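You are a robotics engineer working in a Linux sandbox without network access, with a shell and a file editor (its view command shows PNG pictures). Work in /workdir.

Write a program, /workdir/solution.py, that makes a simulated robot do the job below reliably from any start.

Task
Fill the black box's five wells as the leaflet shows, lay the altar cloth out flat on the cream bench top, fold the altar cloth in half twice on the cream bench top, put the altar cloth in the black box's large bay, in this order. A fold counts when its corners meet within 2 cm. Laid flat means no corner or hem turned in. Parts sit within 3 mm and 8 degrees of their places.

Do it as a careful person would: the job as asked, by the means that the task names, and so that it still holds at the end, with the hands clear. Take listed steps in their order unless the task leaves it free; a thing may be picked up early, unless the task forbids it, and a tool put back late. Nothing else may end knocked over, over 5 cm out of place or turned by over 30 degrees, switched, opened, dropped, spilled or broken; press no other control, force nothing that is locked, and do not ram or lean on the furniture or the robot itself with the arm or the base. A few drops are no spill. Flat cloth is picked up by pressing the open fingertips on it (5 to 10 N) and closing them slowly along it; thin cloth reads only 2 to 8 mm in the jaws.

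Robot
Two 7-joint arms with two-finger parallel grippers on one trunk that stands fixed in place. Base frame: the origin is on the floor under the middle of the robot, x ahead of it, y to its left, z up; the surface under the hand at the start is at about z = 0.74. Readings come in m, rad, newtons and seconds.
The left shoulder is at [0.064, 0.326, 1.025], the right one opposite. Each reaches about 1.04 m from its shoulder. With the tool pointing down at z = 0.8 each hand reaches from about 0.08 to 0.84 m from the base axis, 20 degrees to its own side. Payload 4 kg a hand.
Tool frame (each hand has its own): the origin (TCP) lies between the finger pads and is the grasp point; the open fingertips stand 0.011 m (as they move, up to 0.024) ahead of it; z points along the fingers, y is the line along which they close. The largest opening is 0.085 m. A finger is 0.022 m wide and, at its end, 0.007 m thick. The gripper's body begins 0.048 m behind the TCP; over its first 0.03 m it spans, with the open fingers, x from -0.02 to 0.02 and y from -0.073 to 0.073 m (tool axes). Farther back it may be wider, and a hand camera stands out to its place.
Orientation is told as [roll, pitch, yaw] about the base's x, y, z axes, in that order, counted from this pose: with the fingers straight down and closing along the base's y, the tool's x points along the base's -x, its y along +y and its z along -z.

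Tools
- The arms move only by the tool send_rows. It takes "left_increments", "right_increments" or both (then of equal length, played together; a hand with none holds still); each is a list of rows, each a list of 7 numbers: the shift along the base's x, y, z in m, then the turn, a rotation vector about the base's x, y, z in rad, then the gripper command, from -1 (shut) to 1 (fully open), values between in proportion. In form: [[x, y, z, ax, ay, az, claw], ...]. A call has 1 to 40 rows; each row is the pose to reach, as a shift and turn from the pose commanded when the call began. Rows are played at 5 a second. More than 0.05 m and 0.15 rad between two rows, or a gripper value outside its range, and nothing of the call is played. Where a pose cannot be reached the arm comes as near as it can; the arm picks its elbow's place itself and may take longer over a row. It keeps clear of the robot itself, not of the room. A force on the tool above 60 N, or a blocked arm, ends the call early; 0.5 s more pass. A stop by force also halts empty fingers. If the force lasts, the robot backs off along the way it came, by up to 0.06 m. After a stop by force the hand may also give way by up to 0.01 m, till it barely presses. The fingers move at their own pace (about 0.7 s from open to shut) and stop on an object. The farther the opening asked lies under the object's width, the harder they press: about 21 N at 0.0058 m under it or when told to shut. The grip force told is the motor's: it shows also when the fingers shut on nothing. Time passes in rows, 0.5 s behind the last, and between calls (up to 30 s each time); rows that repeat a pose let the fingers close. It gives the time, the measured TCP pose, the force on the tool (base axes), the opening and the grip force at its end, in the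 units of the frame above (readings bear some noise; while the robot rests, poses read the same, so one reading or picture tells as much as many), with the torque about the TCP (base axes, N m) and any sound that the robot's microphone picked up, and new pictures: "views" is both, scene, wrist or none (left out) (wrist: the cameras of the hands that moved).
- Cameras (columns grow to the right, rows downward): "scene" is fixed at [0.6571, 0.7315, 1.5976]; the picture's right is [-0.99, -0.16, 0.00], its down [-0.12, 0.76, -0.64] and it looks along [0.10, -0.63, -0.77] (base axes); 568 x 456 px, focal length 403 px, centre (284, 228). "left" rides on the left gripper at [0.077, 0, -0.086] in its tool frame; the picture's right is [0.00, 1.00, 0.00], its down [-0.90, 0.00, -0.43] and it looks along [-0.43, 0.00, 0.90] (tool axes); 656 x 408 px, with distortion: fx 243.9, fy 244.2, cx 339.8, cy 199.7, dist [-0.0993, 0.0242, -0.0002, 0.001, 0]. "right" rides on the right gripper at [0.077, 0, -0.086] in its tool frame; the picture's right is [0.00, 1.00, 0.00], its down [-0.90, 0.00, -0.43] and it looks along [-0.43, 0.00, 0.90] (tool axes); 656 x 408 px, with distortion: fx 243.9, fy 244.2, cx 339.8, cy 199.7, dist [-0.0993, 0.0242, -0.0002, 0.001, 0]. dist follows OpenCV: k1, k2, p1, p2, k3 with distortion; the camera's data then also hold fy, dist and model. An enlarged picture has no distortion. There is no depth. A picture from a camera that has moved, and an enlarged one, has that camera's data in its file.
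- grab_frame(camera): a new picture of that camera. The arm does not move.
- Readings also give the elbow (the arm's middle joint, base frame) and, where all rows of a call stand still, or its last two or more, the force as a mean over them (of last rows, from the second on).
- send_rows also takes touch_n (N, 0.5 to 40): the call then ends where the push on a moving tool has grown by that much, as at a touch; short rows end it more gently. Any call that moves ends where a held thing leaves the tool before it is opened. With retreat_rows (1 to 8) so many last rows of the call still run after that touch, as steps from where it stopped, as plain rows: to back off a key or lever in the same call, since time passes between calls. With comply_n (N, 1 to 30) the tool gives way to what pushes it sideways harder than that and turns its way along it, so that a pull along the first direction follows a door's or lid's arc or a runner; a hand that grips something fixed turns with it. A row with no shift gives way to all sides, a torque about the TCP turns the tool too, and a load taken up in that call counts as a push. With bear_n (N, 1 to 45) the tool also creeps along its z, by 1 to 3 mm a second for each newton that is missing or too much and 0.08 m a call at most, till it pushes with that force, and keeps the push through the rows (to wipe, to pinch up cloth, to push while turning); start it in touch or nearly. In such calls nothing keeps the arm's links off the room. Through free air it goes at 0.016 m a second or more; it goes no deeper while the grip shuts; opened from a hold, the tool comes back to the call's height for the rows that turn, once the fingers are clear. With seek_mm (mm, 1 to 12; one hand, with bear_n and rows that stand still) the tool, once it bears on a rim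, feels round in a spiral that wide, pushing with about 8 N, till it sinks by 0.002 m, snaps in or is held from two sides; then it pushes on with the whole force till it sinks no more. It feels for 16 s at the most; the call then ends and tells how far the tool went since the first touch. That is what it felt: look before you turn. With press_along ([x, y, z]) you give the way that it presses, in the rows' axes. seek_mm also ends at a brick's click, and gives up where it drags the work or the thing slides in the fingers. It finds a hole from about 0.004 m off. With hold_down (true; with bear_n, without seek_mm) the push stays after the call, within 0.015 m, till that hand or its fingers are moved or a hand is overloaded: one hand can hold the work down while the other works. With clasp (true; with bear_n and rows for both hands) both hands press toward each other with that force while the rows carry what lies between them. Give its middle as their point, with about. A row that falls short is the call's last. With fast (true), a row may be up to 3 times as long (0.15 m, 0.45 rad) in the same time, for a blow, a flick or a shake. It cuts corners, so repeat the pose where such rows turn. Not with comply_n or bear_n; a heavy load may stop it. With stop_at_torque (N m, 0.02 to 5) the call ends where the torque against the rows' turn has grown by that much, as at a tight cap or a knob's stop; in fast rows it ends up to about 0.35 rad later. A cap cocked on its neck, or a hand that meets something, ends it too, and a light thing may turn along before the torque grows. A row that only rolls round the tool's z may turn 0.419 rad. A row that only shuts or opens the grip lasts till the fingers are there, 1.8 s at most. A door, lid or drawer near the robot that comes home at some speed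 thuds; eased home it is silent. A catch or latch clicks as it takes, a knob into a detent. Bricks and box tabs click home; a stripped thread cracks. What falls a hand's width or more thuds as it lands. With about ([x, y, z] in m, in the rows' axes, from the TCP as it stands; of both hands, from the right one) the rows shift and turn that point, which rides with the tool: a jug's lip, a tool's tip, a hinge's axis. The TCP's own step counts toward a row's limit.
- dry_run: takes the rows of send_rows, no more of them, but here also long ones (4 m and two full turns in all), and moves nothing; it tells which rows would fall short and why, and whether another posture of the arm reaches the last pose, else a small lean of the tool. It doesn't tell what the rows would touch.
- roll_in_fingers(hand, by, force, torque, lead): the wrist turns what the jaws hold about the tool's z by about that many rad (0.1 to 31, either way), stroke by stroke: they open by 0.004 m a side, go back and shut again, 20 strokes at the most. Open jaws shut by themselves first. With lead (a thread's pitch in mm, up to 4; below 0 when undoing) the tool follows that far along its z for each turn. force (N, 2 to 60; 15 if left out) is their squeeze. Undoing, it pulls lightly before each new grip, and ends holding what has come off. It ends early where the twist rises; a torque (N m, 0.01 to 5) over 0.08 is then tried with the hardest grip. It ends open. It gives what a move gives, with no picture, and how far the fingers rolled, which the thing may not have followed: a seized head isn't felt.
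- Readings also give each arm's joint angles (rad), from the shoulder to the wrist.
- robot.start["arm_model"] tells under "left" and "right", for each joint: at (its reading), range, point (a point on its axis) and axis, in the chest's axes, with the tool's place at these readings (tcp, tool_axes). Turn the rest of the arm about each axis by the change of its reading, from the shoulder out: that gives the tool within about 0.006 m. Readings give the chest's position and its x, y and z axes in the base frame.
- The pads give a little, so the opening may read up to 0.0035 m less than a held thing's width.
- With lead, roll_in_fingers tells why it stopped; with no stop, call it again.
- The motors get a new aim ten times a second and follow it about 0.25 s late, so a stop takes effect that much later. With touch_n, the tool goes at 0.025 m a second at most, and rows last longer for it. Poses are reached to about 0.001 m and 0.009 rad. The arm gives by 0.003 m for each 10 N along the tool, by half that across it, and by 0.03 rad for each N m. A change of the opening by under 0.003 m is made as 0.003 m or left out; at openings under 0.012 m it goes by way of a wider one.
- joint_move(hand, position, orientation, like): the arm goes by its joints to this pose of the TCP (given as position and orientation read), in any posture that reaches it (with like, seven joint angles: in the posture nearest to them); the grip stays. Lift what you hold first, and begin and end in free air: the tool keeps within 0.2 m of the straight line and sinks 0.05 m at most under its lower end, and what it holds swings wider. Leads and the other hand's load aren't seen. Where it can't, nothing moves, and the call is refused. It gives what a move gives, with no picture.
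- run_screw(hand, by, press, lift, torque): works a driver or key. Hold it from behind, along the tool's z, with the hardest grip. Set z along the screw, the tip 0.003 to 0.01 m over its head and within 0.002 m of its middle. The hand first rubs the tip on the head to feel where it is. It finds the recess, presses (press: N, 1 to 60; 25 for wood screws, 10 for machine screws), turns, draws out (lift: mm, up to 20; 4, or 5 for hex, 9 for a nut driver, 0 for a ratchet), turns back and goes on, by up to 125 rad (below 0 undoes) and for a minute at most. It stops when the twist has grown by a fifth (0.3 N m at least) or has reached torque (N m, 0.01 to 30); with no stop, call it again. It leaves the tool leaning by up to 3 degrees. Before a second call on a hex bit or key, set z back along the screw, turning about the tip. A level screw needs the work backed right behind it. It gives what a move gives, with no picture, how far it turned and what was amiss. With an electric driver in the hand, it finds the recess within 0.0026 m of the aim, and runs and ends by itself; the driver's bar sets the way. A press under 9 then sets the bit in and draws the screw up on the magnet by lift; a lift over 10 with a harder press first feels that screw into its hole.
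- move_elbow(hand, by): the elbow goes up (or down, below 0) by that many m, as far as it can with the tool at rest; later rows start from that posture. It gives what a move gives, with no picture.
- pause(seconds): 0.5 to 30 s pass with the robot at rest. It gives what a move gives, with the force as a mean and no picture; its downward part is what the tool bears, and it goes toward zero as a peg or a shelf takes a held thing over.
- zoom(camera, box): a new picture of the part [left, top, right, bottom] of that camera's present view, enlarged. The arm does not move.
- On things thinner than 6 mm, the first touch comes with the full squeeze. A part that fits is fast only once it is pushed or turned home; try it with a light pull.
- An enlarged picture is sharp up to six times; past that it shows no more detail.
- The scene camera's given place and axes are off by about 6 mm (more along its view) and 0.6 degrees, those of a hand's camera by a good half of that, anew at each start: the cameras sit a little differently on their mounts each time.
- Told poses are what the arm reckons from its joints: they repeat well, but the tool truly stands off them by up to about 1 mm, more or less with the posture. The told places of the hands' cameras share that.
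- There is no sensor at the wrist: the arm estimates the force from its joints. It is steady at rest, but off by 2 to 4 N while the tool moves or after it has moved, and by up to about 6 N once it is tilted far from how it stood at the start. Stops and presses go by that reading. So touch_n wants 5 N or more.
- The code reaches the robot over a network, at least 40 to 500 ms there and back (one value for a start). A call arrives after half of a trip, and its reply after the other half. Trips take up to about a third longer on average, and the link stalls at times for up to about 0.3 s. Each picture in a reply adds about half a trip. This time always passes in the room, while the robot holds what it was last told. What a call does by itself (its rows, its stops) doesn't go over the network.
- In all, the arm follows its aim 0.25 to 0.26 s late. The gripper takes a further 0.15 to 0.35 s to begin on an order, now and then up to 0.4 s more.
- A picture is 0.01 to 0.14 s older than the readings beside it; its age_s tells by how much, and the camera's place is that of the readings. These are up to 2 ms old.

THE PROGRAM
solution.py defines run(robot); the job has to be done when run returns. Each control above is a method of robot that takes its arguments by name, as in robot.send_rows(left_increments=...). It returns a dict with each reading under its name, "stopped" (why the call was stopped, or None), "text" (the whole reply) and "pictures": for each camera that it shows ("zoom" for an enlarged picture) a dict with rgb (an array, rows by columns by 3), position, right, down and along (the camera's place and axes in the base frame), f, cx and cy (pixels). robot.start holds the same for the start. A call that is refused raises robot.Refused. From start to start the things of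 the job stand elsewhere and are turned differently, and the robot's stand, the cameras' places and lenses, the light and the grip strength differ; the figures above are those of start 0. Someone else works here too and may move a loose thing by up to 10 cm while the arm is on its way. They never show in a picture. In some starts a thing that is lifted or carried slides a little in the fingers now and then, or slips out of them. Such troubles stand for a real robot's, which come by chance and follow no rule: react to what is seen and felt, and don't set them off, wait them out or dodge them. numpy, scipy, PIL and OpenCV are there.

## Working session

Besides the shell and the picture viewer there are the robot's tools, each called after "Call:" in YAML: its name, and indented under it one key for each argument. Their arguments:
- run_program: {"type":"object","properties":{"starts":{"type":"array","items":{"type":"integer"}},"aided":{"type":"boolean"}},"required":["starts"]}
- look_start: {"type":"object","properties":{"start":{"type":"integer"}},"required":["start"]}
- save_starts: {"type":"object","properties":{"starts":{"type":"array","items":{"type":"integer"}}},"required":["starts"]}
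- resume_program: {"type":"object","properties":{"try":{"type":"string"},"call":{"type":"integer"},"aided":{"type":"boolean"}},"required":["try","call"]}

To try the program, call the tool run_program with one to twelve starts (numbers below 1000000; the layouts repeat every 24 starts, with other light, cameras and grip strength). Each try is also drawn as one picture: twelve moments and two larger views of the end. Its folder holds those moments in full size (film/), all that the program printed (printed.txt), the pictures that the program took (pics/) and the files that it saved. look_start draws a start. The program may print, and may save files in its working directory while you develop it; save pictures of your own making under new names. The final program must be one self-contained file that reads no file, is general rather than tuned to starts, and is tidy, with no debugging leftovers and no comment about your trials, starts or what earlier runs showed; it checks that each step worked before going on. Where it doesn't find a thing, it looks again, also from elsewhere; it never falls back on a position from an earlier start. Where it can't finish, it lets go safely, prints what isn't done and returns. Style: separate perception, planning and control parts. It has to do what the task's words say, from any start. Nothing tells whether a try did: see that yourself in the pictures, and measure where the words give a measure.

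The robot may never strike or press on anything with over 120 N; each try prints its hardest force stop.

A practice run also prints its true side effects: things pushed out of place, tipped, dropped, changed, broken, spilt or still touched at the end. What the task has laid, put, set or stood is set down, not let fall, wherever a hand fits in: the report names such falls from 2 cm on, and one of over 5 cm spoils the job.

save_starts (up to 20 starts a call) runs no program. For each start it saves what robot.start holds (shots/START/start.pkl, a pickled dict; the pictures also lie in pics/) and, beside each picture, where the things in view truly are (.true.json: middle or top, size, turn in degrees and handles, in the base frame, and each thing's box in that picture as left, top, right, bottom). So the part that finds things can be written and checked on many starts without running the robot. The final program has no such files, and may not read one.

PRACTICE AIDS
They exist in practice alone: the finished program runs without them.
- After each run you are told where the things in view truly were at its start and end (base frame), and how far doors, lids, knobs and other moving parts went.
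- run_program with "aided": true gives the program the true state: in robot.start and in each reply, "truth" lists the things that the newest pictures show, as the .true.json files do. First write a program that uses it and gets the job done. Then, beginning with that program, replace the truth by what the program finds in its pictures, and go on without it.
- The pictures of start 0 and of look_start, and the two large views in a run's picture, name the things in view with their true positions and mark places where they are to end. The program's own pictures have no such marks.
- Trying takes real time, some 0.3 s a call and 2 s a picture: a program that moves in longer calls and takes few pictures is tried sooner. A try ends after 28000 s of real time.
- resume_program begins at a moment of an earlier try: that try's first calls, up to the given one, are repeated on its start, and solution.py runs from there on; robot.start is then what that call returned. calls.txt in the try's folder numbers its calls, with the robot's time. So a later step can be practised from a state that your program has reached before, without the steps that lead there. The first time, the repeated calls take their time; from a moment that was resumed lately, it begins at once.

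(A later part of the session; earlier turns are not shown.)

```bash
cd /workdir; cat src/i_cloth.py
```

```text
# ======================================================================================
# Control: the cloth
# ======================================================================================

PINCH_OPEN, HELD_OPENING = 0.042, 0.0008
DOWNWARD = [0, 0, -1]
CLOTH_STEPS = ("lay the cloth flat", "fold it once", "fold it again", "put it in the bay")


class Cloth:
    """Lays the cloth flat, folds it twice and puts it in the bay."""

    def __init__(self, arms, eyes, wells):
        self.arms, self.eyes, self.wells = arms, eyes, wells
        self.bench, self.place, self.outline = wells.bench, None, None
        self.berth, self.slack, self.lifted, self.done = ARMS_BERTH, 0.0, False, 0

    def plan(self, step, *args):
        """What a planning step of Layout gives with the usual leans, or else with any."""
        plans = (step(Layout(self.bench, self.wells.box, self.wells.hand, usual, self.berth, self.slack), *args)
                 for usual in (True, False))
        return next(filter(None, plans), None)

    # ---- looking

    def bring(self, poses, height, opening=FULL_OPEN, then=None):
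        """Bring these open hands to their poses by way of this height, and any other hand out of their way,
        in postures from which the paths `then` can follow. If two hands do not get there, later plans give them more room."""
        arms = self.arms

        def paths(goals):
            return {hand: [Step(at_height(arms.place(hand), max(arms.place(hand)[2], height))),
                           Step(*goals.get(hand, rest_pose(hand)), opening)] for hand in HANDS}

        def arrive():
            return arms.move(paths(poses)) and (not then or arms.could(then))

        rows = arms.poses(paths(poses))
        direct = all(hands_apart({"left": left[:2], "right": right[:2]}) for left, right in zip(*rows.values()))
        if direct and arrive():
            return True
        log("by way of rest", direct)  # DEV
        if not arms.move(paths({})) or direct or then:
            for hand in HANDS:
                arms.reset_posture(hand, *rest_pose(hand))
        if arrive():
            return True
        self.berth += 0.015 * (len(poses) > 1)
        log("BERTH", self.berth)  # DEV
        return False

    def look_down(self, target, distance, z):
        """The outline as a hand sees it from above, if possible the hand whose camera is calibrated."""
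        hands = sorted(HANDS, key=lambda hand: hand != self.wells.hand)
        for leans, hand in itertools.product(((PLUMB_LEAN, 0.6), (0.75, 0.9, 1.05)), hands):
            pose = viewpoint(hand, target, distance, (self.bench.yaw, bearing(target - SHOULDER[hand])), leans, 0.25)
            if pose:
                self.bring({hand: pose}, OVER_PARTS)
                outline = find_cloth(self.eyes.look(hand, rebalance=True), z)
                if outline and self.bench.local(outline.middle)[0] < 0.38:
                    return find_cloth(self.eyes.close_up(hand, outline.points, 0.025), z)
                break
        return None

    def survey(self, distance=0.48, z=BENCH_Z + 0.002):
        """The cloth's outline, seen whole from above."""
        others = [self.bench.point(0.18, left, BENCH_Z) for left in (0.32, 0.0, 0.55, -0.3)]
        for target in others if self.place is None else [self.place, *others]:
            for _ in range(3):
                outline = self.look_down(at_height(target, BENCH_Z), distance, z)
                if not outline:
                    break
                self.outline, self.place = outline, outline.middle
                show(self.arms, "survey")  # DEV
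                if span(target, self.place) < (0.1 if outline.sure.mean() > 0.93 else 0.03):
                    return outline
                target = self.place
        raise Failed("the cloth was not found")

    def survey_patch(self, model):
        self.place = model.mean(0)
        return self.survey(0.14 + sides_of(model).mean(), model[0, 2])

    # ---- handling

    def hover(self, pinches):
        return self.bring({hand: pinch.pose(OVER_CLOTH) for hand, pinch in pinches.items()}, OVER_CLOTH)

    def holds(self, hands):
        return all(self.arms.asked[hand] < 0.01 and HELD_OPENING < self.arms.opening(hand) < 0.02 for hand in hands)

    def press(self, poses, opening):
        """Set the open fingertips on the cloth."""
        arms = self.arms
        if not arms.move({hand: [Step(at_height(at, 0.812), axes, opening), Step(at_height(at, 0.776))]
                          for hand, (at, axes) in poses.items()}):
            return False
        arms.move({hand: [Step(at_height(at, 0.755 - 1.6 * opening ** 2))] for hand, (at, _) in poses.items()}, touch_n=6)
        return True

    def ease(self, hands, rise):
        self.arms.move({hand: [Step(self.arms.place(hand) + rise * UP, rows=2), Step()] for hand in hands})
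        log("eased", [self.arms.opening(h) for h in hands])  # DEV
        return self.holds(hands)

    def pinch(self, pinches, force=9, rise=0.01):
        """Gather a ridge of cloth in each of these hands. True if all of them hold one."""
        if not self.press({hand: pinch.pose() for hand, pinch in pinches.items()}, PINCH_OPEN):
            return False
        self.arms.move({hand: [Step(rows=4), Step(opening=0.0, rows=4), Step()] for hand in pinches},
                       bear_n=force, press_along=DOWNWARD)
        return self.ease(pinches, rise)

    def follow(self, route, speed=0.03):
        """Play a route of poses. True if the cloth is still held at its end."""
        paths = {hand: [Step(*poses[hand]) for poses in route] for hand in route[0]}
        return self.arms.move(paths, speed=speed) and self.holds(paths)

    def release(self, hands, opening=0.032):
        arms = self.arms
        arms.move({hand: [Step(opening=opening), Step(rows=2), Step(arms.place(hand) - 0.07 * arms.axes(hand)[:, 2])]
                   for hand in hands})
        show(arms, "released")  # DEV

    def lay(self, hold, goal, route, sweep):
        """Lift the held cloth, lay it down along the route and let go. True if it was held to the end."""
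        count, self.lifted = len(sweep.waypoints) - 1, True
        if not self.follow(route[:-count], 0.04):
            return False
        show(self.arms, "hang"); DEBUG and [self.eyes.look(h) for h in route[0]]  # DEV
        if not self.follow(route[-count:]):
            return False
        show(self.arms, "laid"); DEBUG and [self.eyes.look(h) for h in route[0]]  # DEV
        self.place = footprint(goal, sweep).mean(0)
        self.release(hold.pinches)
        return True

    def set_down(self):
        """Bring whatever the hands still hold down to the bench, and open them."""
        arms = self.arms
        holding = [hand for hand in HANDS if self.holds([hand])]
        empty = [hand for hand in HANDS if arms.asked[hand] < 0.06 and hand not in holding and arms.place(hand)[2] < 0.83]
        if empty:
            self.release(empty, PINCH_OPEN)
        if holding and min(arms.place(hand)[2] for hand in holding) > 0.8:
            for hand in set(HANDS) - set(holding):
                arms.go(hand, Step(*rest_pose(hand), FULL_OPEN))
            middle = np.mean([arms.place(hand) for hand in holding], 0)
            self.place = self.plan(Layout.landing, middle)[0]
            for z, options in ((middle[2] - 0.3 * (middle[2] - 0.8), {}), (0.8, {}), (0.775, {"touch_n": 8})):
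                shift = at_height(self.place, z) - np.mean([arms.place(hand) for hand in holding], 0)
                arms.move({hand: [Step(arms.place(hand) + shift)] for hand in holding}, speed=0.03, **options)
        if holding:
            self.release(holding, PINCH_OPEN)

    # ---- laying flat

    def spread(self, stretch, corners, pinches):
        """Take two corners, draw the cloth taut between them, let it hang and lay it out."""
        arms = self.arms
        log("spread", stretch.span, {h: (p.point[:2].round(3).tolist(), round(p.facing, 2), round(p.lean, 2)) for h, p in pinches.items()})  # DEV
        if not (self.hover(pinches) and self.pinch(pinches)):
            return
        widths = min(span(*(pinch.point for pinch in pinches.values())), stretch.span - 0.045), stretch.span
        holds = (stretch.hold(pinches, corners, width) for width in widths)
        slack, taut = (hold.poses(hold.line, 0.86, 0.0, 0.6, 0) for hold in holds)
        if not (slack and taut and self.follow([slack])):
            return
        arms.move({hand: [Step(*pose)] for hand, pose in taut.items()}, touch_n=7)
        width = stretch.span - sum(span(arms.place(hand), pose[0]) for hand, pose in taut.items())
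        log("stretched", width, [arms.force(h) for h in HANDS], [arms.opening(h) for h in HANDS]); show(arms)  # DEV
        hold = stretch.hold(pinches, corners, width)
        plan = self.holds(HANDS) and self.plan(Layout.lay, hold, stretch.sweep)
        if plan:
            self.lay(hold, *plan, stretch.sweep)

    def hang_out(self, outline, attempt):
        """Let the cloth hang so that its folds fall out. From one hand it comes to lie long, from its two ends
        as a triangle, and from two neighbouring corners open."""
        pair = self.plan(Layout.by_edge, outline, attempt) or self.plan(Layout.by_diagonal, outline)
        single = not pair and self.plan(Layout.choose_one, outline, attempt)
        if pair:
            self.spread(*pair)
        elif not single:
            raise Failed("the cloth lies out of reach")
        elif self.hover(single[0].pinches) and self.pinch(single[0].pinches):
            self.lay(*single, HANG)
        self.set_down()

    def wipe(self, wipes, opening=WIPE_OPEN):
        """Slide the cloth over the bench under the fingertips."""
        arms, starts = self.arms, {hand: poses[0] for hand, poses in wipes.items()}
        log("wipe", {h: (p[0][0][:2].round(3).tolist(), p[-1][0][:2].round(3).tolist()) for h, p in wipes.items()})  # DEV
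        above = {hand: (at_height(at, OVER_CLOTH), axes) for hand, (at, axes) in starts.items()}
        strokes = {hand: [Step(*pose) for pose in poses] + [Step(at_height(poses[-1][0], OVER_CLOTH))] for hand, poses in wipes.items()}
        if self.bring(above, OVER_CLOTH, opening, strokes) and self.press(starts, opening):
            arms.move({hand: [Step(rows=3), *(Step(at_height(at, arms.place(hand)[2]), axes) for at, axes in poses[1:]), Step()]
                       for hand, poses in wipes.items()}, speed=0.02, spin=0.12, bear_n=7, press_along=DOWNWARD)
            show(arms, "wiped")  # DEV
            self.place = self.place + np.mean([poses[-1][0] - poses[0][0] for poses in wipes.values()], 0) / 2

    def lay_flat(self):
        """Returns the cloth's corners once it lies flat where it can be folded."""
        widest, stalls = 0.0, 0
        for attempt in range(24):
            outline = self.survey()
            log("flat?", lies_flat(outline), "%.2f" % (outline.area / CLOTH_SIDE ** 2), "dep %.3f" % outline.departures(outline.quad()).max(), " ".join("(%.0f %.0f m%.1f)" % (*1000 * c.point[:2], c.merit) for c in outline.corners()))  # DEV
            quad = outline.quad()
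            if lies_flat(outline) and self.bench.local(quad)[:, 0].min() > 0.004 and self.plan(Layout.slide_flat, quad, TIGHT):
                return quad
            share = outline.share
            widest, stalls = max(widest, share), 0 if share > widest + 0.02 else stalls + 1
            wipes = (stalls < (3 if share > 0.75 else 2) and (share > MOSTLY_OPEN or not self.lifted)
                     and self.plan(Layout.square_up if share > 0.52 else Layout.draw_out, outline))
            if wipes:
                self.wipe(wipes)
            else:
                self.hang_out(outline, attempt)
                widest = 0.0
        raise Failed("the cloth would not lie flat")

    # ---- folding and stowing

    def locate(self, model):
        """The corners of the cloth, which may overhang. If it has lost the model's shape, it is drawn straight; or None."""
        for tries_left in (2, 1, 0):
            outline = self.survey_patch(model)
            quad = fit_patch(outline, model, self.bench)
            wipes = quad is None and tries_left and self.plan(Layout.straighten, outline)
            if not wipes:
                return quad
            self.wipe(wipes)

    def take_flap(self, carry):
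        """Shut the jaws on the faces of the overhanging flap. True if they hold it."""
        arms, (before, low, under, raised, shut) = self.arms, carry.grip
        above = {hand: (at_height(at, OVER_CLOTH), axes) for hand, (at, axes) in before.items()}
        if not self.bring(above, OVER_CLOTH, EDGE_OPEN):
            return False
        if arms.move({hand: [Step(*before[hand]), Step(*low[hand]), Step(*under[hand], rows=2), Step(*raised[hand], rows=3), Step()]
                      for hand in above}):
            DEBUG and [self.eyes.look(hand) for hand in above]  # DEV
            arms.move({hand: [Step(*shut[hand], 0.0, rows=6), Step(rows=2)] for hand in above})
        log("flap", [(hand, arms.opening(hand), arms.force(hand)) for hand in above]); show(arms)  # DEV
        if self.holds(above):
            return True
        arms.move({hand: [Step(opening=EDGE_OPEN, rows=3), Step(*before[hand]), Step(*above[hand])] for hand in above})
        return False

    def carry_flap(self, quad, slide_step, carry_step):
        """Slide the cloth until a flap overhangs, and carry it by that as the planning step says.
        Returns the patch where it should then lie, or None."""
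        for _ in range(6):
            carry = self.plan(carry_step, quad, TIGHT)
            log("carry", carry_step.__name__, carry and list(carry.grip[0]), self.bench.local(quad))  # DEV
            if carry and self.take_flap(carry):
                return self.finish(carry, quad, carry_step)
            if not carry:
                slide = self.plan(slide_step, quad, TIGHT)
                if not slide:
                    return None
                self.wipe(slide.strokes, slide.opening)
                quad = slide.patch
            quad = self.locate(quad)
            if quad is None:
                return None
        return None

    def finish(self, carry, quad, carry_step):
        """Lift the held flap, lay it down and let go. Returns the patch where the cloth should then lie, or None."""
        arms, held = self.arms, self.follow(carry.lift, 0.028)
        show(arms, "lifted %s" % held); log([arms.force(h) for h in carry.grip[0]]); DEBUG and [self.eyes.look(hand) for hand in carry.grip[0]]  # DEV
        if held and carry_step is Layout.stow and self.wells.note_box(self.eyes.look(self.wells.hand)):
            log("box seen", self.wells.box)  # DEV
            carry = self.plan(carry_step, quad, 0.0) or carry
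            carry.lay.insert(0, carry.lift[-1])
        held = held and self.follow(carry.lay, 0.02)
        show(arms, "laid %s" % held); log([arms.force(h) for h in carry.grip[0]]); DEBUG and [self.eyes.look(hand) for hand in carry.grip[0]]  # DEV
        if held:
            self.place, (first, last), away = carry.patch.mean(0), carry.leave, 0.09 * UP - 0.04 * heading(self.bench.yaw)
            arms.move({hand: [Step(), Step(opening=0.014), Step(rows=3), Step(*first[hand], carry.opening, rows=8), Step(),
                              Step(*last[hand], rows=3), Step(last[hand][0] + away)] for hand in first})
        self.set_down()
        for hand in carry.grip[0]:
            arms.reset_posture(hand, *rest_pose(hand))
        show(arms, "left")  # DEV
        return carry.patch if held else None

    def find_edge_again(self):
        """Measure the bench's edge with the calibrated camera."""
        hand = self.wells.hand
        for left in (0.0, -0.15, -0.3):
            pose = viewpoint(hand, self.bench.point(0.05, left, BENCH_Z), 0.3, (self.bench.yaw,))
            if pose and self.bring({hand: pose}, OVER_PARTS):
                bench = find_bench([self.eyes.look(hand)])
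                log("edge", self.bench, bench)  # DEV
                if bench and span(bench.origin, self.bench.origin) < 0.03:
                    self.bench = bench
                    return

    def fold(self, quad, slide_step, fold_step, open_corners):
        """Returns the folded cloth's corners if it lies neatly and the upper layer does not reach beyond the lower, or None."""
        patch = self.carry_flap(quad, slide_step, fold_step)
        quad = None if patch is None else neat_quad(self.survey_patch(patch), patch, open_corners, 0.014)
        log("beyond", quad is not None and beyond(patch, quad[open_corners]))  # DEV
        return quad if quad is not None and beyond(patch, quad[open_corners]).max() < 0.022 else None

    def first_fold(self, flat):
        return self.fold(flat, Layout.slide_flat, Layout.first_fold, [2, 3])

    def second_fold(self, half):
        return self.fold(half, Layout.slide_half, Layout.second_fold, [0])

    def stow(self, quarter):
        """Returns the quarter's corners if it lies neatly in the bay, or None."""
        self.wells.find_box_again()
        patch = self.carry_flap(quarter, Layout.slide_quarter, Layout.stow)
        quad = None if patch is None else neat_quad(self.survey_patch(patch), patch, [0], 0.026)
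        return quad if quad is not None and np.abs(self.wells.box.local(quad)).max() < BAY_HALF + 0.003 else None

    def fold_and_stow(self):
        """Go through the steps, and begin anew whenever one has not come out well."""
        self.arms.reset_posture(self.wells.hand, *rest_pose(self.wells.hand))
        self.find_edge_again()
        self.slack = 0.0 if self.plan(lambda layout: list(layout.squares())) else 0.55
        for _ in range(4):
            self.done = 0
            quad = self.lay_flat()
            for step in (self.first_fold, self.second_fold, self.stow):
                self.done += 1
                DEBUG and STOP == self.done - 1 and 1 / 0  # DEV
                quad = step(quad)
                if quad is None:
                    break
            else:
                self.done += 1
                return self.wells.check(self.eyes.look(self.wells.hand))
            log("AGAIN after", self.done)  # DEV
        raise Failed("the cloth would not stay neatly folded")
```

```bash
cd /workdir; cat src/f2_plan_cloth.py
```

```text
# ======================================================================================
# Planning: the cloth
# ======================================================================================

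TOUCH_Z = 0.765     # of the TCP when the fingertips stand on the bench
HELD_BELOW = 0.018  # from the TCP down to the pinched cloth
TIGHT, ROOMY = 0.004, 0.012 # reach to spare for a move to be made now, and for one that is only foreseen
OVER_CLOTH, ARMS_BERTH = 0.85, 0.04
CORNER_INSET, CORNER_LEAN = 0.035, 0.35
WIPE_OPEN, WIPE_INSET, WIPE_BEYOND, WIPE_LEANS = 0.013, 0.028, 0.003, (0.25, 0.38, 0.5, 0.65, 0.8)


@dataclass(frozen=True)
class Sweep:
    """How held cloth is lifted and laid down again."""
    lift: tuple       # the held line's shift toward the trailing side, and its height, before it travels
    waypoints: tuple  # its distance from where it ends, its height, the hands' tilt, and their further swing for reach
    lead: float       # the laid cloth reaches from this far before the held line
    trail: float      # to this far behind it
    width: float
    border: float     # bench left free before it


# Just after the hem has met the bench the way down is shallow, so that the hem trails and is not turned under.
HANG = Sweep((0.0, 1.0), ((0.42, 1.2, 0.3, 1.1), (0.4, 1.165, 0.3, 1.1), (0.35, 1.14, 0.3, 1.1), (0.2, 0.99, 0.3, 0.8),
                          (0.05, 0.82, 0.15, 0.5), (0.0, 0.773, 0.0, 0.5)), 0.03, 0.39, 0.22, 0.05)
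SPREAD = Sweep((0.0, 0.95), ((0.32, 1.075, 0.5, 1.0), (0.31, 1.05, 0.5, 1.0), (0.27, 1.033, 0.5, 1.0), (0.16, 0.925, 0.4, 0.8),
                             (0.05, 0.808, 0.15, 0.4), (0.0, 0.771, 0.0, 0.3)), 0.025, 0.291, 0.316, 0.025)
UNFURL = Sweep((0.0, 0.95), ((0.27, 1.02, 0.3, 1.0), (0.26, 0.985, 0.3, 1.0), (0.22, 0.965, 0.3, 1.0), (0.14, 0.895, 0.25, 0.8),
                             (0.05, 0.805, 0.1, 0.5), (0.0, 0.772, 0.0, 0.4)), 0.02, 0.22, 0.44, 0.02)


@dataclass(frozen=True)
class Flap:
    """A part of the cloth that is slid out over the bench's edge, to be taken by its faces."""
    ends: tuple    # choices of the corners round the flap, with those opposite; the best first
    length: float  # of the cloth between the jaws
    play: float    # by which that may be off


HEM = Flap((([0, 1], [3, 2]), ([1, 2], [0, 3]), ([2, 3], [1, 0]), ([3, 0], [2, 1])), 0.022, 0.007)
SHORT_END = Flap((([2, 1], [3, 0]), ([3, 0], [2, 1])), 0.022, 0.007)
OPEN_CORNER = Flap((([0], [2]),), 0.038, 0.009)


@dataclass(frozen=True)
class Lay:
    """How a flap is laid on the rest of the cloth."""
    aside: float    # the flap is laid this far to one side, since the next step shifts it back
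    opening: float
    arc: tuple      # its place ahead of and above the crease, as shares of its length, with the least and greatest tilt
    ending: tuple   # the advance, height and tilts where the fingers let go, and as they draw away


# A long hem that leans back between the jaws would fall back when it is let go, so for it they end upright.
ONE_LAYER = Lay(0.003, 0.05, ((-0.52, 0.6, 0.35, 0.7), (0.03, 0.92, 0.2, 0.4), (0.59, 0.575, 0.1, 0.2)),
                ((0.0, 0.014, 0.0, 0.0), (0.034, 0.022, 0.0, 0.2), (0.04, 0.064, 0.1, 0.3)))
TWO_LAYERS = Lay(0.005, 0.04, ((-0.52, 0.6, 0.35, 0.7), (0.03, 0.92, 0.15, 0.35), (0.58, 0.575, -0.05, 0.05)),
                 ((-0.002, 0.014, -0.05, -0.05), (0.018, 0.022, -0.05, 0.2), (0.028, 0.064, 0.05, 0.35)))
DRAWS = 0.06, 0.085, 0.11
STUB = 0.017   # the held cloth runs straight on for this far beyond the fingertips
SHORT = 0.031  # it is set down this short of the far end; let go, the flap falls on to there
EDGE_TILT, EDGE_OPEN, EDGE_GAP, EDGE_DIP = 1.0, 0.07, 0.004, 0.043
HEM_SEAT, END_SEAT = 0.13, 0.072         # from the middle of a hem to each hand; from a half's open corner to the hand
SLIDE_LAG, SLIDE_LAG_TURN = 0.003, 0.03  # of the cloth behind the fingertips that slide it
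HALF_Z, QUARTER_Z = BENCH_Z + 0.005, BENCH_Z + 0.008


@dataclass
class Slide:
    """The poses {hand: poses} of fingertips that press on the cloth with this opening, and where it then lies."""
    strokes: dict
    opening: float
    patch: np.ndarray


@dataclass
class Carry:
    """The poses {hand: pose} for taking a flap, lifting it, laying it down and drawing away with this opening;
    and where the cloth then lies."""
    grip: list
    lift: list
    lay: list
    leave: list
    opening: float
    patch: np.ndarray

    @classmethod
    def along(cls, routes, lifts, opening, patch):
        """From each hand's poses: five for the grip, so many for the lift, the rest but two for laying down."""
        poses = [dict(zip(routes, together)) for together in zip(*routes.values())]
        return cls(poses[:5], poses[5:5 + lifts], poses[5 + lifts:-2], poses[-2:], opening, patch)


def tipped(way, angle):
    """The turn that swings downward fingers toward this bearing."""
    return turn(-angle * heading(way + PI / 2))


def by_tips(point, way, tilt, side, splay=0.0, opening=0.0):
    """The pose with the lower fingertip at the point. The fingers tilt toward `way` and close in that upright plane,
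    unless they have taken the flap turned aside by `splay`."""
    axes = tipped(way, tilt - EDGE_TILT) @ tipped(way + splay, EDGE_TILT) @ tool(way + splay + side * PI / 2)
    return point + opening / 2 * np.sign(axes[2, 1]) * axes[:, 1] - (0.024 - 1.6 * opening ** 2) * axes[:, 2], axes


def tips_route(hand, stations, side, splay, margin, stub=0.0, **limits):
    """The poses for these stations (point, way, least tilt, greatest tilt), or None if one is out of reach.
    The fingertips stay behind the points by what the stub of cloth before them makes up."""
    route = []
    for point, way, least, most in reversed(stations):
        poses = (by_tips(point - stub * np.sin(tilt) * heading(way), way, tilt, side, splay)
                 for tilt in np.arange(least, most + 0.01, 0.05))
        route.insert(0, next((pose for pose in poses if spare_reach(hand, *pose, **limits) > margin), None))
        if not route[0]:
            return None
    return route


def hands_apart(poses, berth=0.015):
    """Whether the two arms with their hands and cameras keep this far from each other, uncrossed."""
    if len(poses) < 2:
        return True
    balls = []
    for hand in HANDS:
        at, axes = poses[hand]
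        wrist = at - WRIST_TO_TCP * axes[:, 2]
        elbow = wrist - FOREARM * forearm_way(wrist - SHOULDER[hand])
        balls.append(np.vstack([np.linspace(wrist, elbow, 6), np.linspace(elbow, SHOULDER[hand], 7)[1:3],
                                at - np.outer((0.05, 0.12, 0.18, 0.24), axes[:, 2]), at + axes @ CAMERA_SEAT]))
    radii = np.array([0.053] * 8 + [0.04, 0.042, 0.048, 0.048, 0.03])
    gaps = np.linalg.norm(balls[0][:, None] - balls[1], axis=-1) - radii[:, None] - radii
    return gaps.min() > berth and balls[0][0, 1] > balls[1][0, 1] - 0.04


@dataclass
class Pinch:
    """Where the fingers gather a ridge of cloth, the bearing of the ridge on the camera's side and the lean along it."""
    point: np.ndarray
    facing: float
    lean: float

    def pose(self, z=TOUCH_Z):
        return at_height(self.point, z), tool(self.facing, self.lean)


def pinches_along(hand, point, ridge, leans, margin):
    """The pinches in reach whose fingers lean along the ridge by these angles; the camera stays on the upper side."""
    options = [Pinch(point, wrap(ridge + flip), lean * np.cos(flip)) for lean in leans for flip in (0.0, PI)]
    return [pinch for pinch in options if pinch.lean > -0.2 and reaches(hand, *pinch.pose(), margin)]


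@dataclass
class Hold:
    """The pinches {hand: Pinch} that hold the cloth, and a frame on their line that heads the way it is to trail."""
    pinches: dict
    line: Frame

    def poses(self, line, z, tilt, slack, margin):
        """The hands' poses with the held line brought to `line` at this height, or None."""
        poses = {}
        for hand, pinch in self.pinches.items():
            point = line.point(*self.line.local(pinch.point), z - HELD_BELOW)
            held = -HELD_BELOW * pinch.pose()[1][2]
            axes = tipped(line.yaw, tilt) @ tool(pinch.facing + line.yaw - self.line.yaw, pinch.lean)
            swings = (tipped(bearing(point - SHOULDER[hand]), swing) @ axes for swing in np.arange(0, slack + 0.01, 0.1))
            poses[hand] = next(((point - swung @ held, swung) for swung in swings
                                if spare_reach(hand, point - swung @ held, swung) > margin), None)
            if not poses[hand]:
                return None
        return poses if hands_apart(poses) else None

    def route(self, goal, sweep, margin):
        """The hands' poses from the lift on until the cloth is laid with its held line on `goal`, or None."""
        back, top, tilt, slack = sweep.waypoints[0]
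        swing, lifted = wrap(goal.yaw - self.line.yaw), self.line.point(sweep.lift[0], 0, 0)
        stations = [(Frame((1 - share) * lifted + share * goal.point(back, 0, 0), self.line.yaw + share * swing),
                     top if share else sweep.lift[1], share * tilt, slack)
                    for share in np.linspace(0, 1, 3 + int(abs(swing) / 0.45))[:-1]]
        stations += [(Frame(goal.point(back, 0, 0), goal.yaw), *rest) for back, *rest in sweep.waypoints]
        route = []
        for station in reversed(stations):
            route.insert(0, self.poses(*station, margin))
            if not route[0]:
                return None
        return route


@dataclass(frozen=True)
class Stretch:
    """A way to hang the cloth from two corners."""
    span: float   # between the hands when the cloth is taut
    splay: float  # between each corner's bisector and the way the cloth trails
    sweep: Sweep

    def hold(self, pinches, corners, width):
        """The hold on the corners {hand: Corner}, the left one as seen along the trail first, with the hands this far apart."""
        first, second = (pinches[hand].point for hand in corners)
        line, square = Frame((first + second) / 2, bearing(second - first) + PI / 2), {}
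        for (hand, corner), side in zip(corners.items(), (1, -1)):
            flipped = np.cos(pinches[hand].facing - corner.inward) < 0
            square[hand] = Pinch(line.point(0, side * width / 2, 0), line.yaw - side * self.splay + PI * flipped,
                                 0.0 if flipped else CORNER_LEAN)
        return Hold(square, line)


BY_EDGE, BY_DIAGONAL = Stretch(0.245, PI / 4, SPREAD), Stretch(0.375, PI / 2, UNFURL)


def footprint(goal, sweep, trail=None):
    """The laid cloth's corners, counter-clockwise from the left end of the held side."""
    lead, trail, half = -sweep.lead, trail or sweep.trail, sweep.width / 2
    return np.array([goal.point(*corner, goal.origin[2]) for corner in ((lead, half), (lead, -half), (trail, -half), (trail, half))])


class Layout:
    """Plans where on the bench the cloth is worked, so that each later step stays in reach."""

    def __init__(self, bench, box, box_hand, usual, berth=ARMS_BERTH, slack=0.0):
        """With `usual`, only the leans of the hands that suit each step best are tried.
        With `slack`, one hand may lay the hem down tilted so much more, and the other makes up for it."""
        self.bench, self.box, self.box_hand, self.usual, self.berth, self.slack = bench, box, box_hand, usual, berth, slack
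        self.places = {}

    def leans(self, best, others):
        return best if self.usual else best + others

    def side_by_side(self, poses):
        """Whether both hands can come down to these poses together."""
        return all(hands_apart({hand: (at_height(at, z), axes) for hand, (at, axes) in poses.items()}, self.berth)
                   for z in (TOUCH_Z, OVER_CLOTH))

    def is_free(self, quad, border=0.01, gap=0.04):
        """Whether the four-sided patch lies on the bench's front half, this far from its edge and from the box."""
        rim = np.vstack([np.linspace(a, b, 8) for a, b in zip(quad, np.roll(quad, 1, 0))])
        wells = np.array([well_of(self.box, part) for part in PARTS])
        aheads = self.bench.local(rim)[:, 0]
        return (border < aheads.min() and aheads.max() < 0.38 and box_clearance(self.box, rim).min() > gap
                and np.linalg.norm(rim[:, None] - wells, axis=-1).min() > 0.11)

    def is_clear(self, point):
        """Whether fingertips can press here: on the bench beside the box, or well inside its bay."""
        return (0.012 < self.bench.local(point)[0] < 0.38 and box_clearance(self.box, point) > 0.05
                or np.abs(self.box.local(point)).max() < BAY_HALF - 0.055)

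    def goals(self, sweep):
        """Free places for the held line, those first that lie near the robot with the cloth trailing away from it."""
        if sweep not in self.places:
            options, depth = [], sweep.lead + sweep.trail
            for quarter, ahead, left in itertools.product(range(4), (0.0, 0.035, 0.08), np.arange(-0.6, 0.61, 0.03)):
                way = self.bench.yaw + quarter * PI / 2
                middle = self.bench.point(sweep.border + ahead + (sweep.width if quarter % 2 else depth) / 2, left, BENCH_Z)
                goal = Frame(middle + (sweep.lead - depth / 2) * heading(way), way)
                if self.is_free(footprint(goal, sweep, max(sweep.trail, sweep.waypoints[1][0]))):
                    options.append((abs(middle[1]) + 2 * ahead + 0.2 * abs(wrap(way)), goal))
            self.places[sweep] = [goal for _, goal in sorted(options, key=lambda option: option[0])]
        return self.places[sweep]

    def lay(self, hold, sweep):
        """A goal and the route that lays the held cloth there, or None."""
        if hold.poses(hold.line, sweep.lift[1], 0.0, sweep.waypoints[0][3], TIGHT):
            for goal in self.goals(sweep):
                route = hold.route(goal, sweep, TIGHT)
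                if route:
                    return goal, route
        return None

    def landing(self, point):
        """Places where hanging cloth can be set down, the nearest to this point first."""
        spots = self.bench.grid([0.1], np.arange(-0.5, 0.51, 0.03), BENCH_Z)[0]
        return sorted(spots, key=lambda spot: span(spot, point) + (box_clearance(self.box, spot) < 0.18))

    # ---- spreading

    def corner_pinches(self, hand, corner):
        point = corner.point + CORNER_INSET * heading(corner.inward)
        return [pinch for askew in (0.0, 0.5, -0.5) if self.is_clear(point) for pinch in
                pinches_along(hand, point, corner.inward + askew, (CORNER_LEAN, 0.1, 0.6, -0.35, -0.6), TIGHT)]

    def stretch(self, stretch, first, second):
        """Which hand takes which of the two corners, and how: (stretch, {hand: Corner}, {hand: Pinch}) or None."""
        for hands in sorted(itertools.permutations(HANDS), key=lambda hands: (second.point - first.point)[1] * OUTWARD[hands[0]]):
            corners = dict(zip(hands, (first, second)))
            for pair in itertools.product(*(self.corner_pinches(hand, corners[hand])[:4] for hand in hands)):
< truncated lines 287-333 >
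...s[0] + share * ends[1], TOUCH_Z)
            away, facing = bearing(at - SHOULDER[hand]), bearing(ends[0] - SHOULDER[hand]) + (share - 0.5) * swing
            leaning = (tipped(away, lean) @ tool(facing) for lean in WIPE_LEANS if lean >= least_lean and self.is_clear(at))
            poses.append(next(((at, axes) for axes in leaning if reaches(hand, at, axes, TIGHT)), None))
        return poses if all(poses) else None

    def wipes(self, moves):
        """Hands for the first of these moves (corner, goal) that one can make, and for a second along with it."""
        alone = [(hand, move) for move in moves for hand in sorted(HANDS, key=lambda hand: span(move[1].point, SHOULDER[hand]))
                 if self.wipe(hand, *move)]
        if not alone:
            return None
        hand, first = alone[0]
        leans = sorted(itertools.product((0.0, 0.5, 0.8), repeat=2), key=sum)
        for second in (move for move in moves if move is not first):
            orders = sorted(itertools.permutations(HANDS), key=lambda hands: (second[1].point - first[1].point)[1] * OUTWARD[hands[0]])
            for least, hands in itertools.product(leans, orders):
                wipes = {hand: self.wipe(hand, *move, lean) for hand, move, lean in zip(hands, (first, second), least)}
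                if all(wipes.values()) and all(self.side_by_side(dict(zip(wipes, poses))) for poses in zip(*wipes.values())):
                    return wipes
        return {hand: self.wipe(hand, *first)}

    def draw_out(self, outline):
        """The wipe that draws a plain, outlying corner of the heap along the bench, to the side where there is room."""
        left = self.bench.local(outline.middle)[1]
        side = np.sign(self.bench.local(self.box.origin)[1] + 0.45 - left)
        outlying = [(corner.merit + 5 * out, corner) for corner in outline.corners()
                    for out in [side * (self.bench.local(corner.point)[1] - left)] if out > 0.03 and corner.merit > 0.6]
        for (_, corner), length in itertools.product(sorted(outlying, key=lambda option: -option[0]), (0.3, 0.25, 0.2)):
            goal = self.bench.point(0.16, left + side * length, BENCH_Z)
            wipes = self.wipes([(corner, Corner(goal, bearing(outline.middle - goal), 1.0))])
            if wipes:
                return wipes
        return None

    def squares(self, near=0.0):
        """The places where the flat cloth can be folded, the nearest to this place along the edge first."""
        for left in sorted(np.arange(-0.6, 0.61, 0.015), key=lambda left: abs(left - near)):
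            square = footprint(Frame(self.bench.point(SPREAD.border + SPREAD.lead, left, BENCH_Z), self.bench.yaw), SPREAD)
            if self.is_free(square, gap=0.03) and self.foldable(square, ROOMY):
                yield square

    def square_up(self, outline):
        """The wipes that bring two corners onto a square that can be folded: those that lie far off, or else
        the two opposite ones that most need drawing apart."""
        corners = outline.four_corners()
        points = np.array([corner.point for corner in corners or ()])
        for square in self.squares(self.bench.local(points.mean(0))[1]) if corners else ():
            square = in_order_of(points, square)
            outward = (square - square.mean(0)) / span(square[0], square.mean(0))
            ways = np.linalg.norm(square - points, axis=1)
            gains = ((square - points) * outward).sum(1) + 0.3 * ways
            order = np.argsort(-ways if np.sort(ways)[-2] > 0.1 else -gains - 100 * (gains + np.roll(gains, 2)))
            return self.wipes([(corners[k], Corner(square[k] + WIPE_BEYOND * outward[k], bearing(-outward[k]), 1.0)) for k in order])
        return None

    # ---- folding

    def straighten(self, outline):
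        """The wipe that draws a kink out of the stack by its far corner, or None."""
        tip = max(outline.points[list(outline.farthest)], key=lambda point: self.bench.local(point)[0])
        inward = bearing(outline.middle - tip)
        return self.wipes([(Corner(tip, inward, 1.0), Corner(tip - 0.06 * heading(inward), inward, 1.0))])

    def slide(self, quad, middle, swing, margin):
        """The poses {hand: poses} that slide the stack under the fingertips to this place and turn it so far; or None."""
        start, left = quad.mean(0), self.bench.local(middle)[1]
        pivots = [(start + middle) / 2] * int(abs(swing) < 0.3)
        pivots += [self.bench.point(span(quad[0], start), left + shift, BENCH_Z) for shift in (0, 0.04, -0.04, 0.08, -0.08)]
        shares = np.r_[0, np.linspace(0.15, 1, 1 + int(abs(swing) / 0.4)), 1] * (swing + SLIDE_LAG_TURN * np.tanh(10 * swing))
        for leans, pivot in itertools.product(((0.0,), (0.0, 0.15, -0.15, 0.3, -0.3, 0.45)), pivots):
            points = [start, *[pivot] * (len(shares) - 2), middle + SLIDE_LAG * unit(at_height(middle - pivot, 0) + 1e-9)]
            if not all(self.is_free(moved(quad, *station), -0.06, 0.02) for station in list(zip(points, shares))[1:]):
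                continue
            for hand, aside in itertools.product(sorted(HANDS, key=lambda hand: span(pivot, SHOULDER[hand])), (0, 0.5, -0.5)):
                facing = bearing(pivot - SHOULDER[hand]) - 0.25 * OUTWARD[hand] - swing / 2 + aside
                poses = [next((pose for pose in (pressing(point, facing + share, lean) for lean in leans)
                               if reaches(hand, *pose, margin)), None) for point, share in zip(points, shares)]
                if all(poses):
                    return {hand: poses}
        return None

    def placing(self, quad, flap, ends, left):
        """The middle and the turn with which the cloth's flap overhangs at this place along the edge."""
        tip, back = (quad[corners] for corners in ends)
        across = bearing(tip[1] - tip[0]) + PI / 2 if flap is HEM else bearing(back.mean(0) - tip.mean(0))
        overhang = flap.length + EDGE_GAP
        return self.bench.point(span(tip.mean(0), back.mean(0)) / 2 - overhang, left, BENCH_Z), wrap(self.bench.yaw - across)

    def slide_out(self, quad, flap, then, margin):
        """The slide that makes the flap overhang where the step `then` can follow, or None."""
        here = self.bench.local(quad.mean(0))[1]
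        options = itertools.product(range(len(flap.ends)), np.r_[here, np.arange(-0.6, 0.61, 0.02)])
        for end, left in sorted(options, key=lambda option: abs(option[1] - here) + 2 * option[0]):
            middle, swing = self.placing(quad, flap, flap.ends[end], left)
            patch = moved(quad, middle, swing)
            if self.is_free(patch, -0.06, 0.025) and then(self, patch, margin + 0.008):
                strokes = self.slide(quad, middle, swing, margin)
                if strokes:
                    return Slide(strokes, EDGE_OPEN, patch)
        return None

    def foldable(self, quad, margin, shift=0.0):
        """Where the flat cloth lies once it is drawn straight over the edge and shifted along it, if it can be folded there."""
        middle, swing = self.placing(quad, HEM, self.nearest_end(quad, HEM), self.bench.local(quad.mean(0))[1] + shift)
        patch = moved(quad, middle, swing)
        return abs(swing) < 0.2 and self.is_free(patch, -0.06, 0.025) and self.first_fold(patch, margin + 0.008) and [patch]

    def slide_flat(self, quad, margin):
        """The slide that makes a hem overhang, or None. One layer would buckle if pushed, so it is drawn by two corners."""
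        def seat(cloth, k, beyond):
            inward = bearing(cloth.mean(0) - cloth[k])
            return Corner(cloth[k] + 0.035 * (k in near) * heading(self.bench.yaw) - beyond * heading(inward), inward, 1.0)

        near, far = self.nearest_end(quad, HEM)
        leading = far if self.room(quad[near].mean(0), 0.0) > HEM.length + HEM.play else near
        for shift in (0.0, -0.015, 0.015, -0.03, 0.03, -0.045, 0.045):
            for patch in self.foldable(quad, margin, shift) or []:
                strokes = self.wipes([(seat(quad, k, 0.0), seat(patch, k, 0.002)) for k in leading])
                if strokes and len(strokes) == 2:
                    return Slide(strokes, WIPE_OPEN, patch)
        return None

    def slide_half(self, quad, margin):
        return self.slide_out(quad, SHORT_END, Layout.second_fold, margin)

    def slide_quarter(self, quad, margin):
        return self.slide_out(quad, OPEN_CORNER, Layout.stow, margin)

    def nearest_end(self, quad, flap):
        return min(flap.ends, key=lambda ends: self.bench.local(quad[ends[0]].mean(0))[0])

    def lip(self, flap, tip, back, splay=0.0):
        """If the cloth from `back` to `tip` overhangs as the flap should: a frame where the fingertips meet on it."""
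        way = bearing(back - tip)
        if abs(wrap(way - self.bench.yaw)) > 0.12 or abs(self.room(tip, 0.0) - flap.length) > flap.play:
            return None
        return Frame(at_height(tip + self.room(tip, splay) * heading(way), BENCH_Z + 0.002), way)

    def room(self, point, splay):
        """How far a fingertip can go on from this point toward the bench's edge."""
        return -self.bench.local(point)[0] - EDGE_GAP - 0.011 * abs(np.sin(splay))

    def edge_grip(self, hand, lip, side, splay, margin):
        """The poses that bring the lower finger in under the drooping flap, raise it and shut the jaws; or None."""
        grip = []
        for ahead, rise, opening in ((-0.033, 0.02, EDGE_OPEN), (-0.033, -EDGE_DIP, EDGE_OPEN),
                                     (0, -EDGE_DIP, EDGE_OPEN), (0, 0, EDGE_OPEN), (0, 0.003, 0.0)):
            grip.append(by_tips(lip.point(ahead, 0, lip.origin[2] + rise), lip.yaw, EDGE_TILT, side, splay, opening))
            if spare_reach(hand, *grip[-1]) <= margin:
                return None
        return grip

    def double(self, hand, flap, tip, back, lay, draw, margin, splay=0.0, pull=0.0):
        """One hand's poses that take the overhanging tip, pull it outward by `pull`, draw the cloth nearer by `draw`,
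        lay the tip on the point `back` and draw away; or None."""
        lip, side, slack = self.lip(flap, tip, back, splay), -OUTWARD[hand], self.slack * (flap is HEM)
        if not lip:
            return None
        crease, arm = span(lip.origin, back) - CLOTH_SIDE / 2 - draw, CLOTH_SIDE / 2 - span(tip, lip.origin)
        arc = [(STUB - draw, 0.02, 0.35, 0.35)] + [(crease + ahead * arm, rise * arm, *tilts) for ahead, rise, *tilts in lay.arc]
        arc += [(crease + CLOTH_SIDE / 2 - SHORT + ahead, rise, least - 0.7 * slack, most) for ahead, rise, least, most in lay.ending]
        stations = [(lip.point(ahead, -side * pull, back[2] + rise), lip.yaw, least, most + slack) for ahead, rise, least, most in arc]
        grip = self.edge_grip(hand, lip, side, splay, margin)
        route = grip and tips_route(hand, stations, side, splay, margin, STUB)
        return route and grip + route

    def first_fold(self, quad, margin):
        """The carry that lays the overhanging hem on the opposite one, or None. The crease joins the patch's first two corners."""
        hem, back = (quad[corners] for corners in self.nearest_end(quad, HEM))
        pull, splays = 0.003 + (CLOTH_SIDE - span(*hem)) / 2, self.leans((0.0, 0.1, 0.2, 0.3), (0.38, 0.45, 0.52, -0.15, -0.3))
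        for draw in DRAWS[-1:] if self.slack else DRAWS:
            routes = {}
            for hand in HANDS:
                seats = [side.mean(0) + (OUTWARD[hand] * HEM_SEAT + aside) * unit(side[0] - side[1])
                         for side, aside in ((hem, 0.0), (back, ONE_LAYER.aside))]
                options = (self.double(hand, HEM, *seats, ONE_LAYER, draw, margin, OUTWARD[hand] * splay, pull) for splay in splays)
                routes[hand] = next(filter(None, options), None)
                if not routes[hand]:
                    break
            if all(routes.values()) and span(*(at - WRIST_TO_TCP * axes[:, 2] for (at, axes), *_ in routes.values())) > 0.14:
                patch = np.vstack([(hem + back) / 2, back[::-1]]) - draw * unit(back.mean(0) - hem.mean(0))
                return Carry.along(routes, 3, ONE_LAYER.opening, patch + (HALF_Z - patch[0, 2]) * UP)
        return None

    def second_fold(self, quad, margin):
        """The carry that lays the half's overhanging end on its other one, or None. All layers end at the patch's first corner."""
        near, far = self.nearest_end(quad, SHORT_END)
        tip, back = (quad[k] + (END_SEAT - aside) * unit(quad[creased] - quad[k])
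                     for (k, creased), aside in ((near, 0.0), (far, TWO_LAYERS.aside)))
        creased = (quad[[1, 3]] + quad[[0, 2]]) / 2
        patch = np.array([quad[3], quad[0], *creased] if 3 in far else [quad[2], *creased[::-1], quad[1]])
        for draw, hand in itertools.product(DRAWS, sorted(HANDS, key=lambda hand: span(tip, SHOULDER[hand]))):
            route = self.double(hand, SHORT_END, tip, back, TWO_LAYERS, draw, margin)
            if route:
                return Carry.along({hand: route}, 3, TWO_LAYERS.opening, patch + (QUARTER_Z - patch[0, 2]) * UP - draw * unit(back - tip))
        return None

    def stow(self, quad, margin):
        """The carry that takes the quarter by its first corner and trails it across the bay toward the wells; or None."""
        hand, lip = self.box_hand, self.lip(OPEN_CORNER, quad[0], quad[2])
        if not lip:
            return None
        side = max((1, -1), key=lambda side: np.cos(self.box.yaw + side * 0.75 * PI - self.bench.yaw))
        bay = Frame(self.box.origin, self.box.yaw + side * 0.75 * PI)
        stations = [(lip.point(0.05, 0, 0.847), lip.yaw, 0.75, 0.9), (lip.point(0.11, 0, 0.98), lip.yaw, 0.45, 0.8)]
        stations += [(bay.point(ahead, 0, z), bay.yaw, tilt, tilt + slack) for ahead, z, tilt, slack in (
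            (0.07, 0.98, 0.45, 0.45), (0.1, 0.93, 0.45, 0.45), (0.084, 0.908, 0.45, 0.4), (0.036, 0.86, 0.45, 0.3),
            (-0.012, 0.806, 0.4, 0.2), (-0.053, 0.764, 0.3, 0.1))]
        grip, route = self.edge_grip(hand, lip, side, 0.0, margin), tips_route(hand, stations, side, 0.0, margin, most_twist=2.95)
        if not (grip and route):
            return None
        leave = [(route[-1][0] + rise * UP, route[-1][1]) for rise in (0.008, 0.07)]
        return Carry.along({hand: grip + route + leave}, 3, 0.025, moved(quad + 0.005 * UP, bay.origin, bay.yaw - lip.yaw))


def pressing(point, facing, lean):
    """The pose whose wide open fingertips stand on either side of the point."""
    return at_height(point - 0.017 * np.sin(lean) * heading(facing), TOUCH_Z), tool(facing, lean)


def turns_freely(hand, before, after):
    """Whether the wrist gets from one pinch's facing to the other's the short way round."""
    return abs(free_facing(hand, *before.pose(), before.facing) - free_facing(hand, *after.pose(), after.facing)) < PI
```

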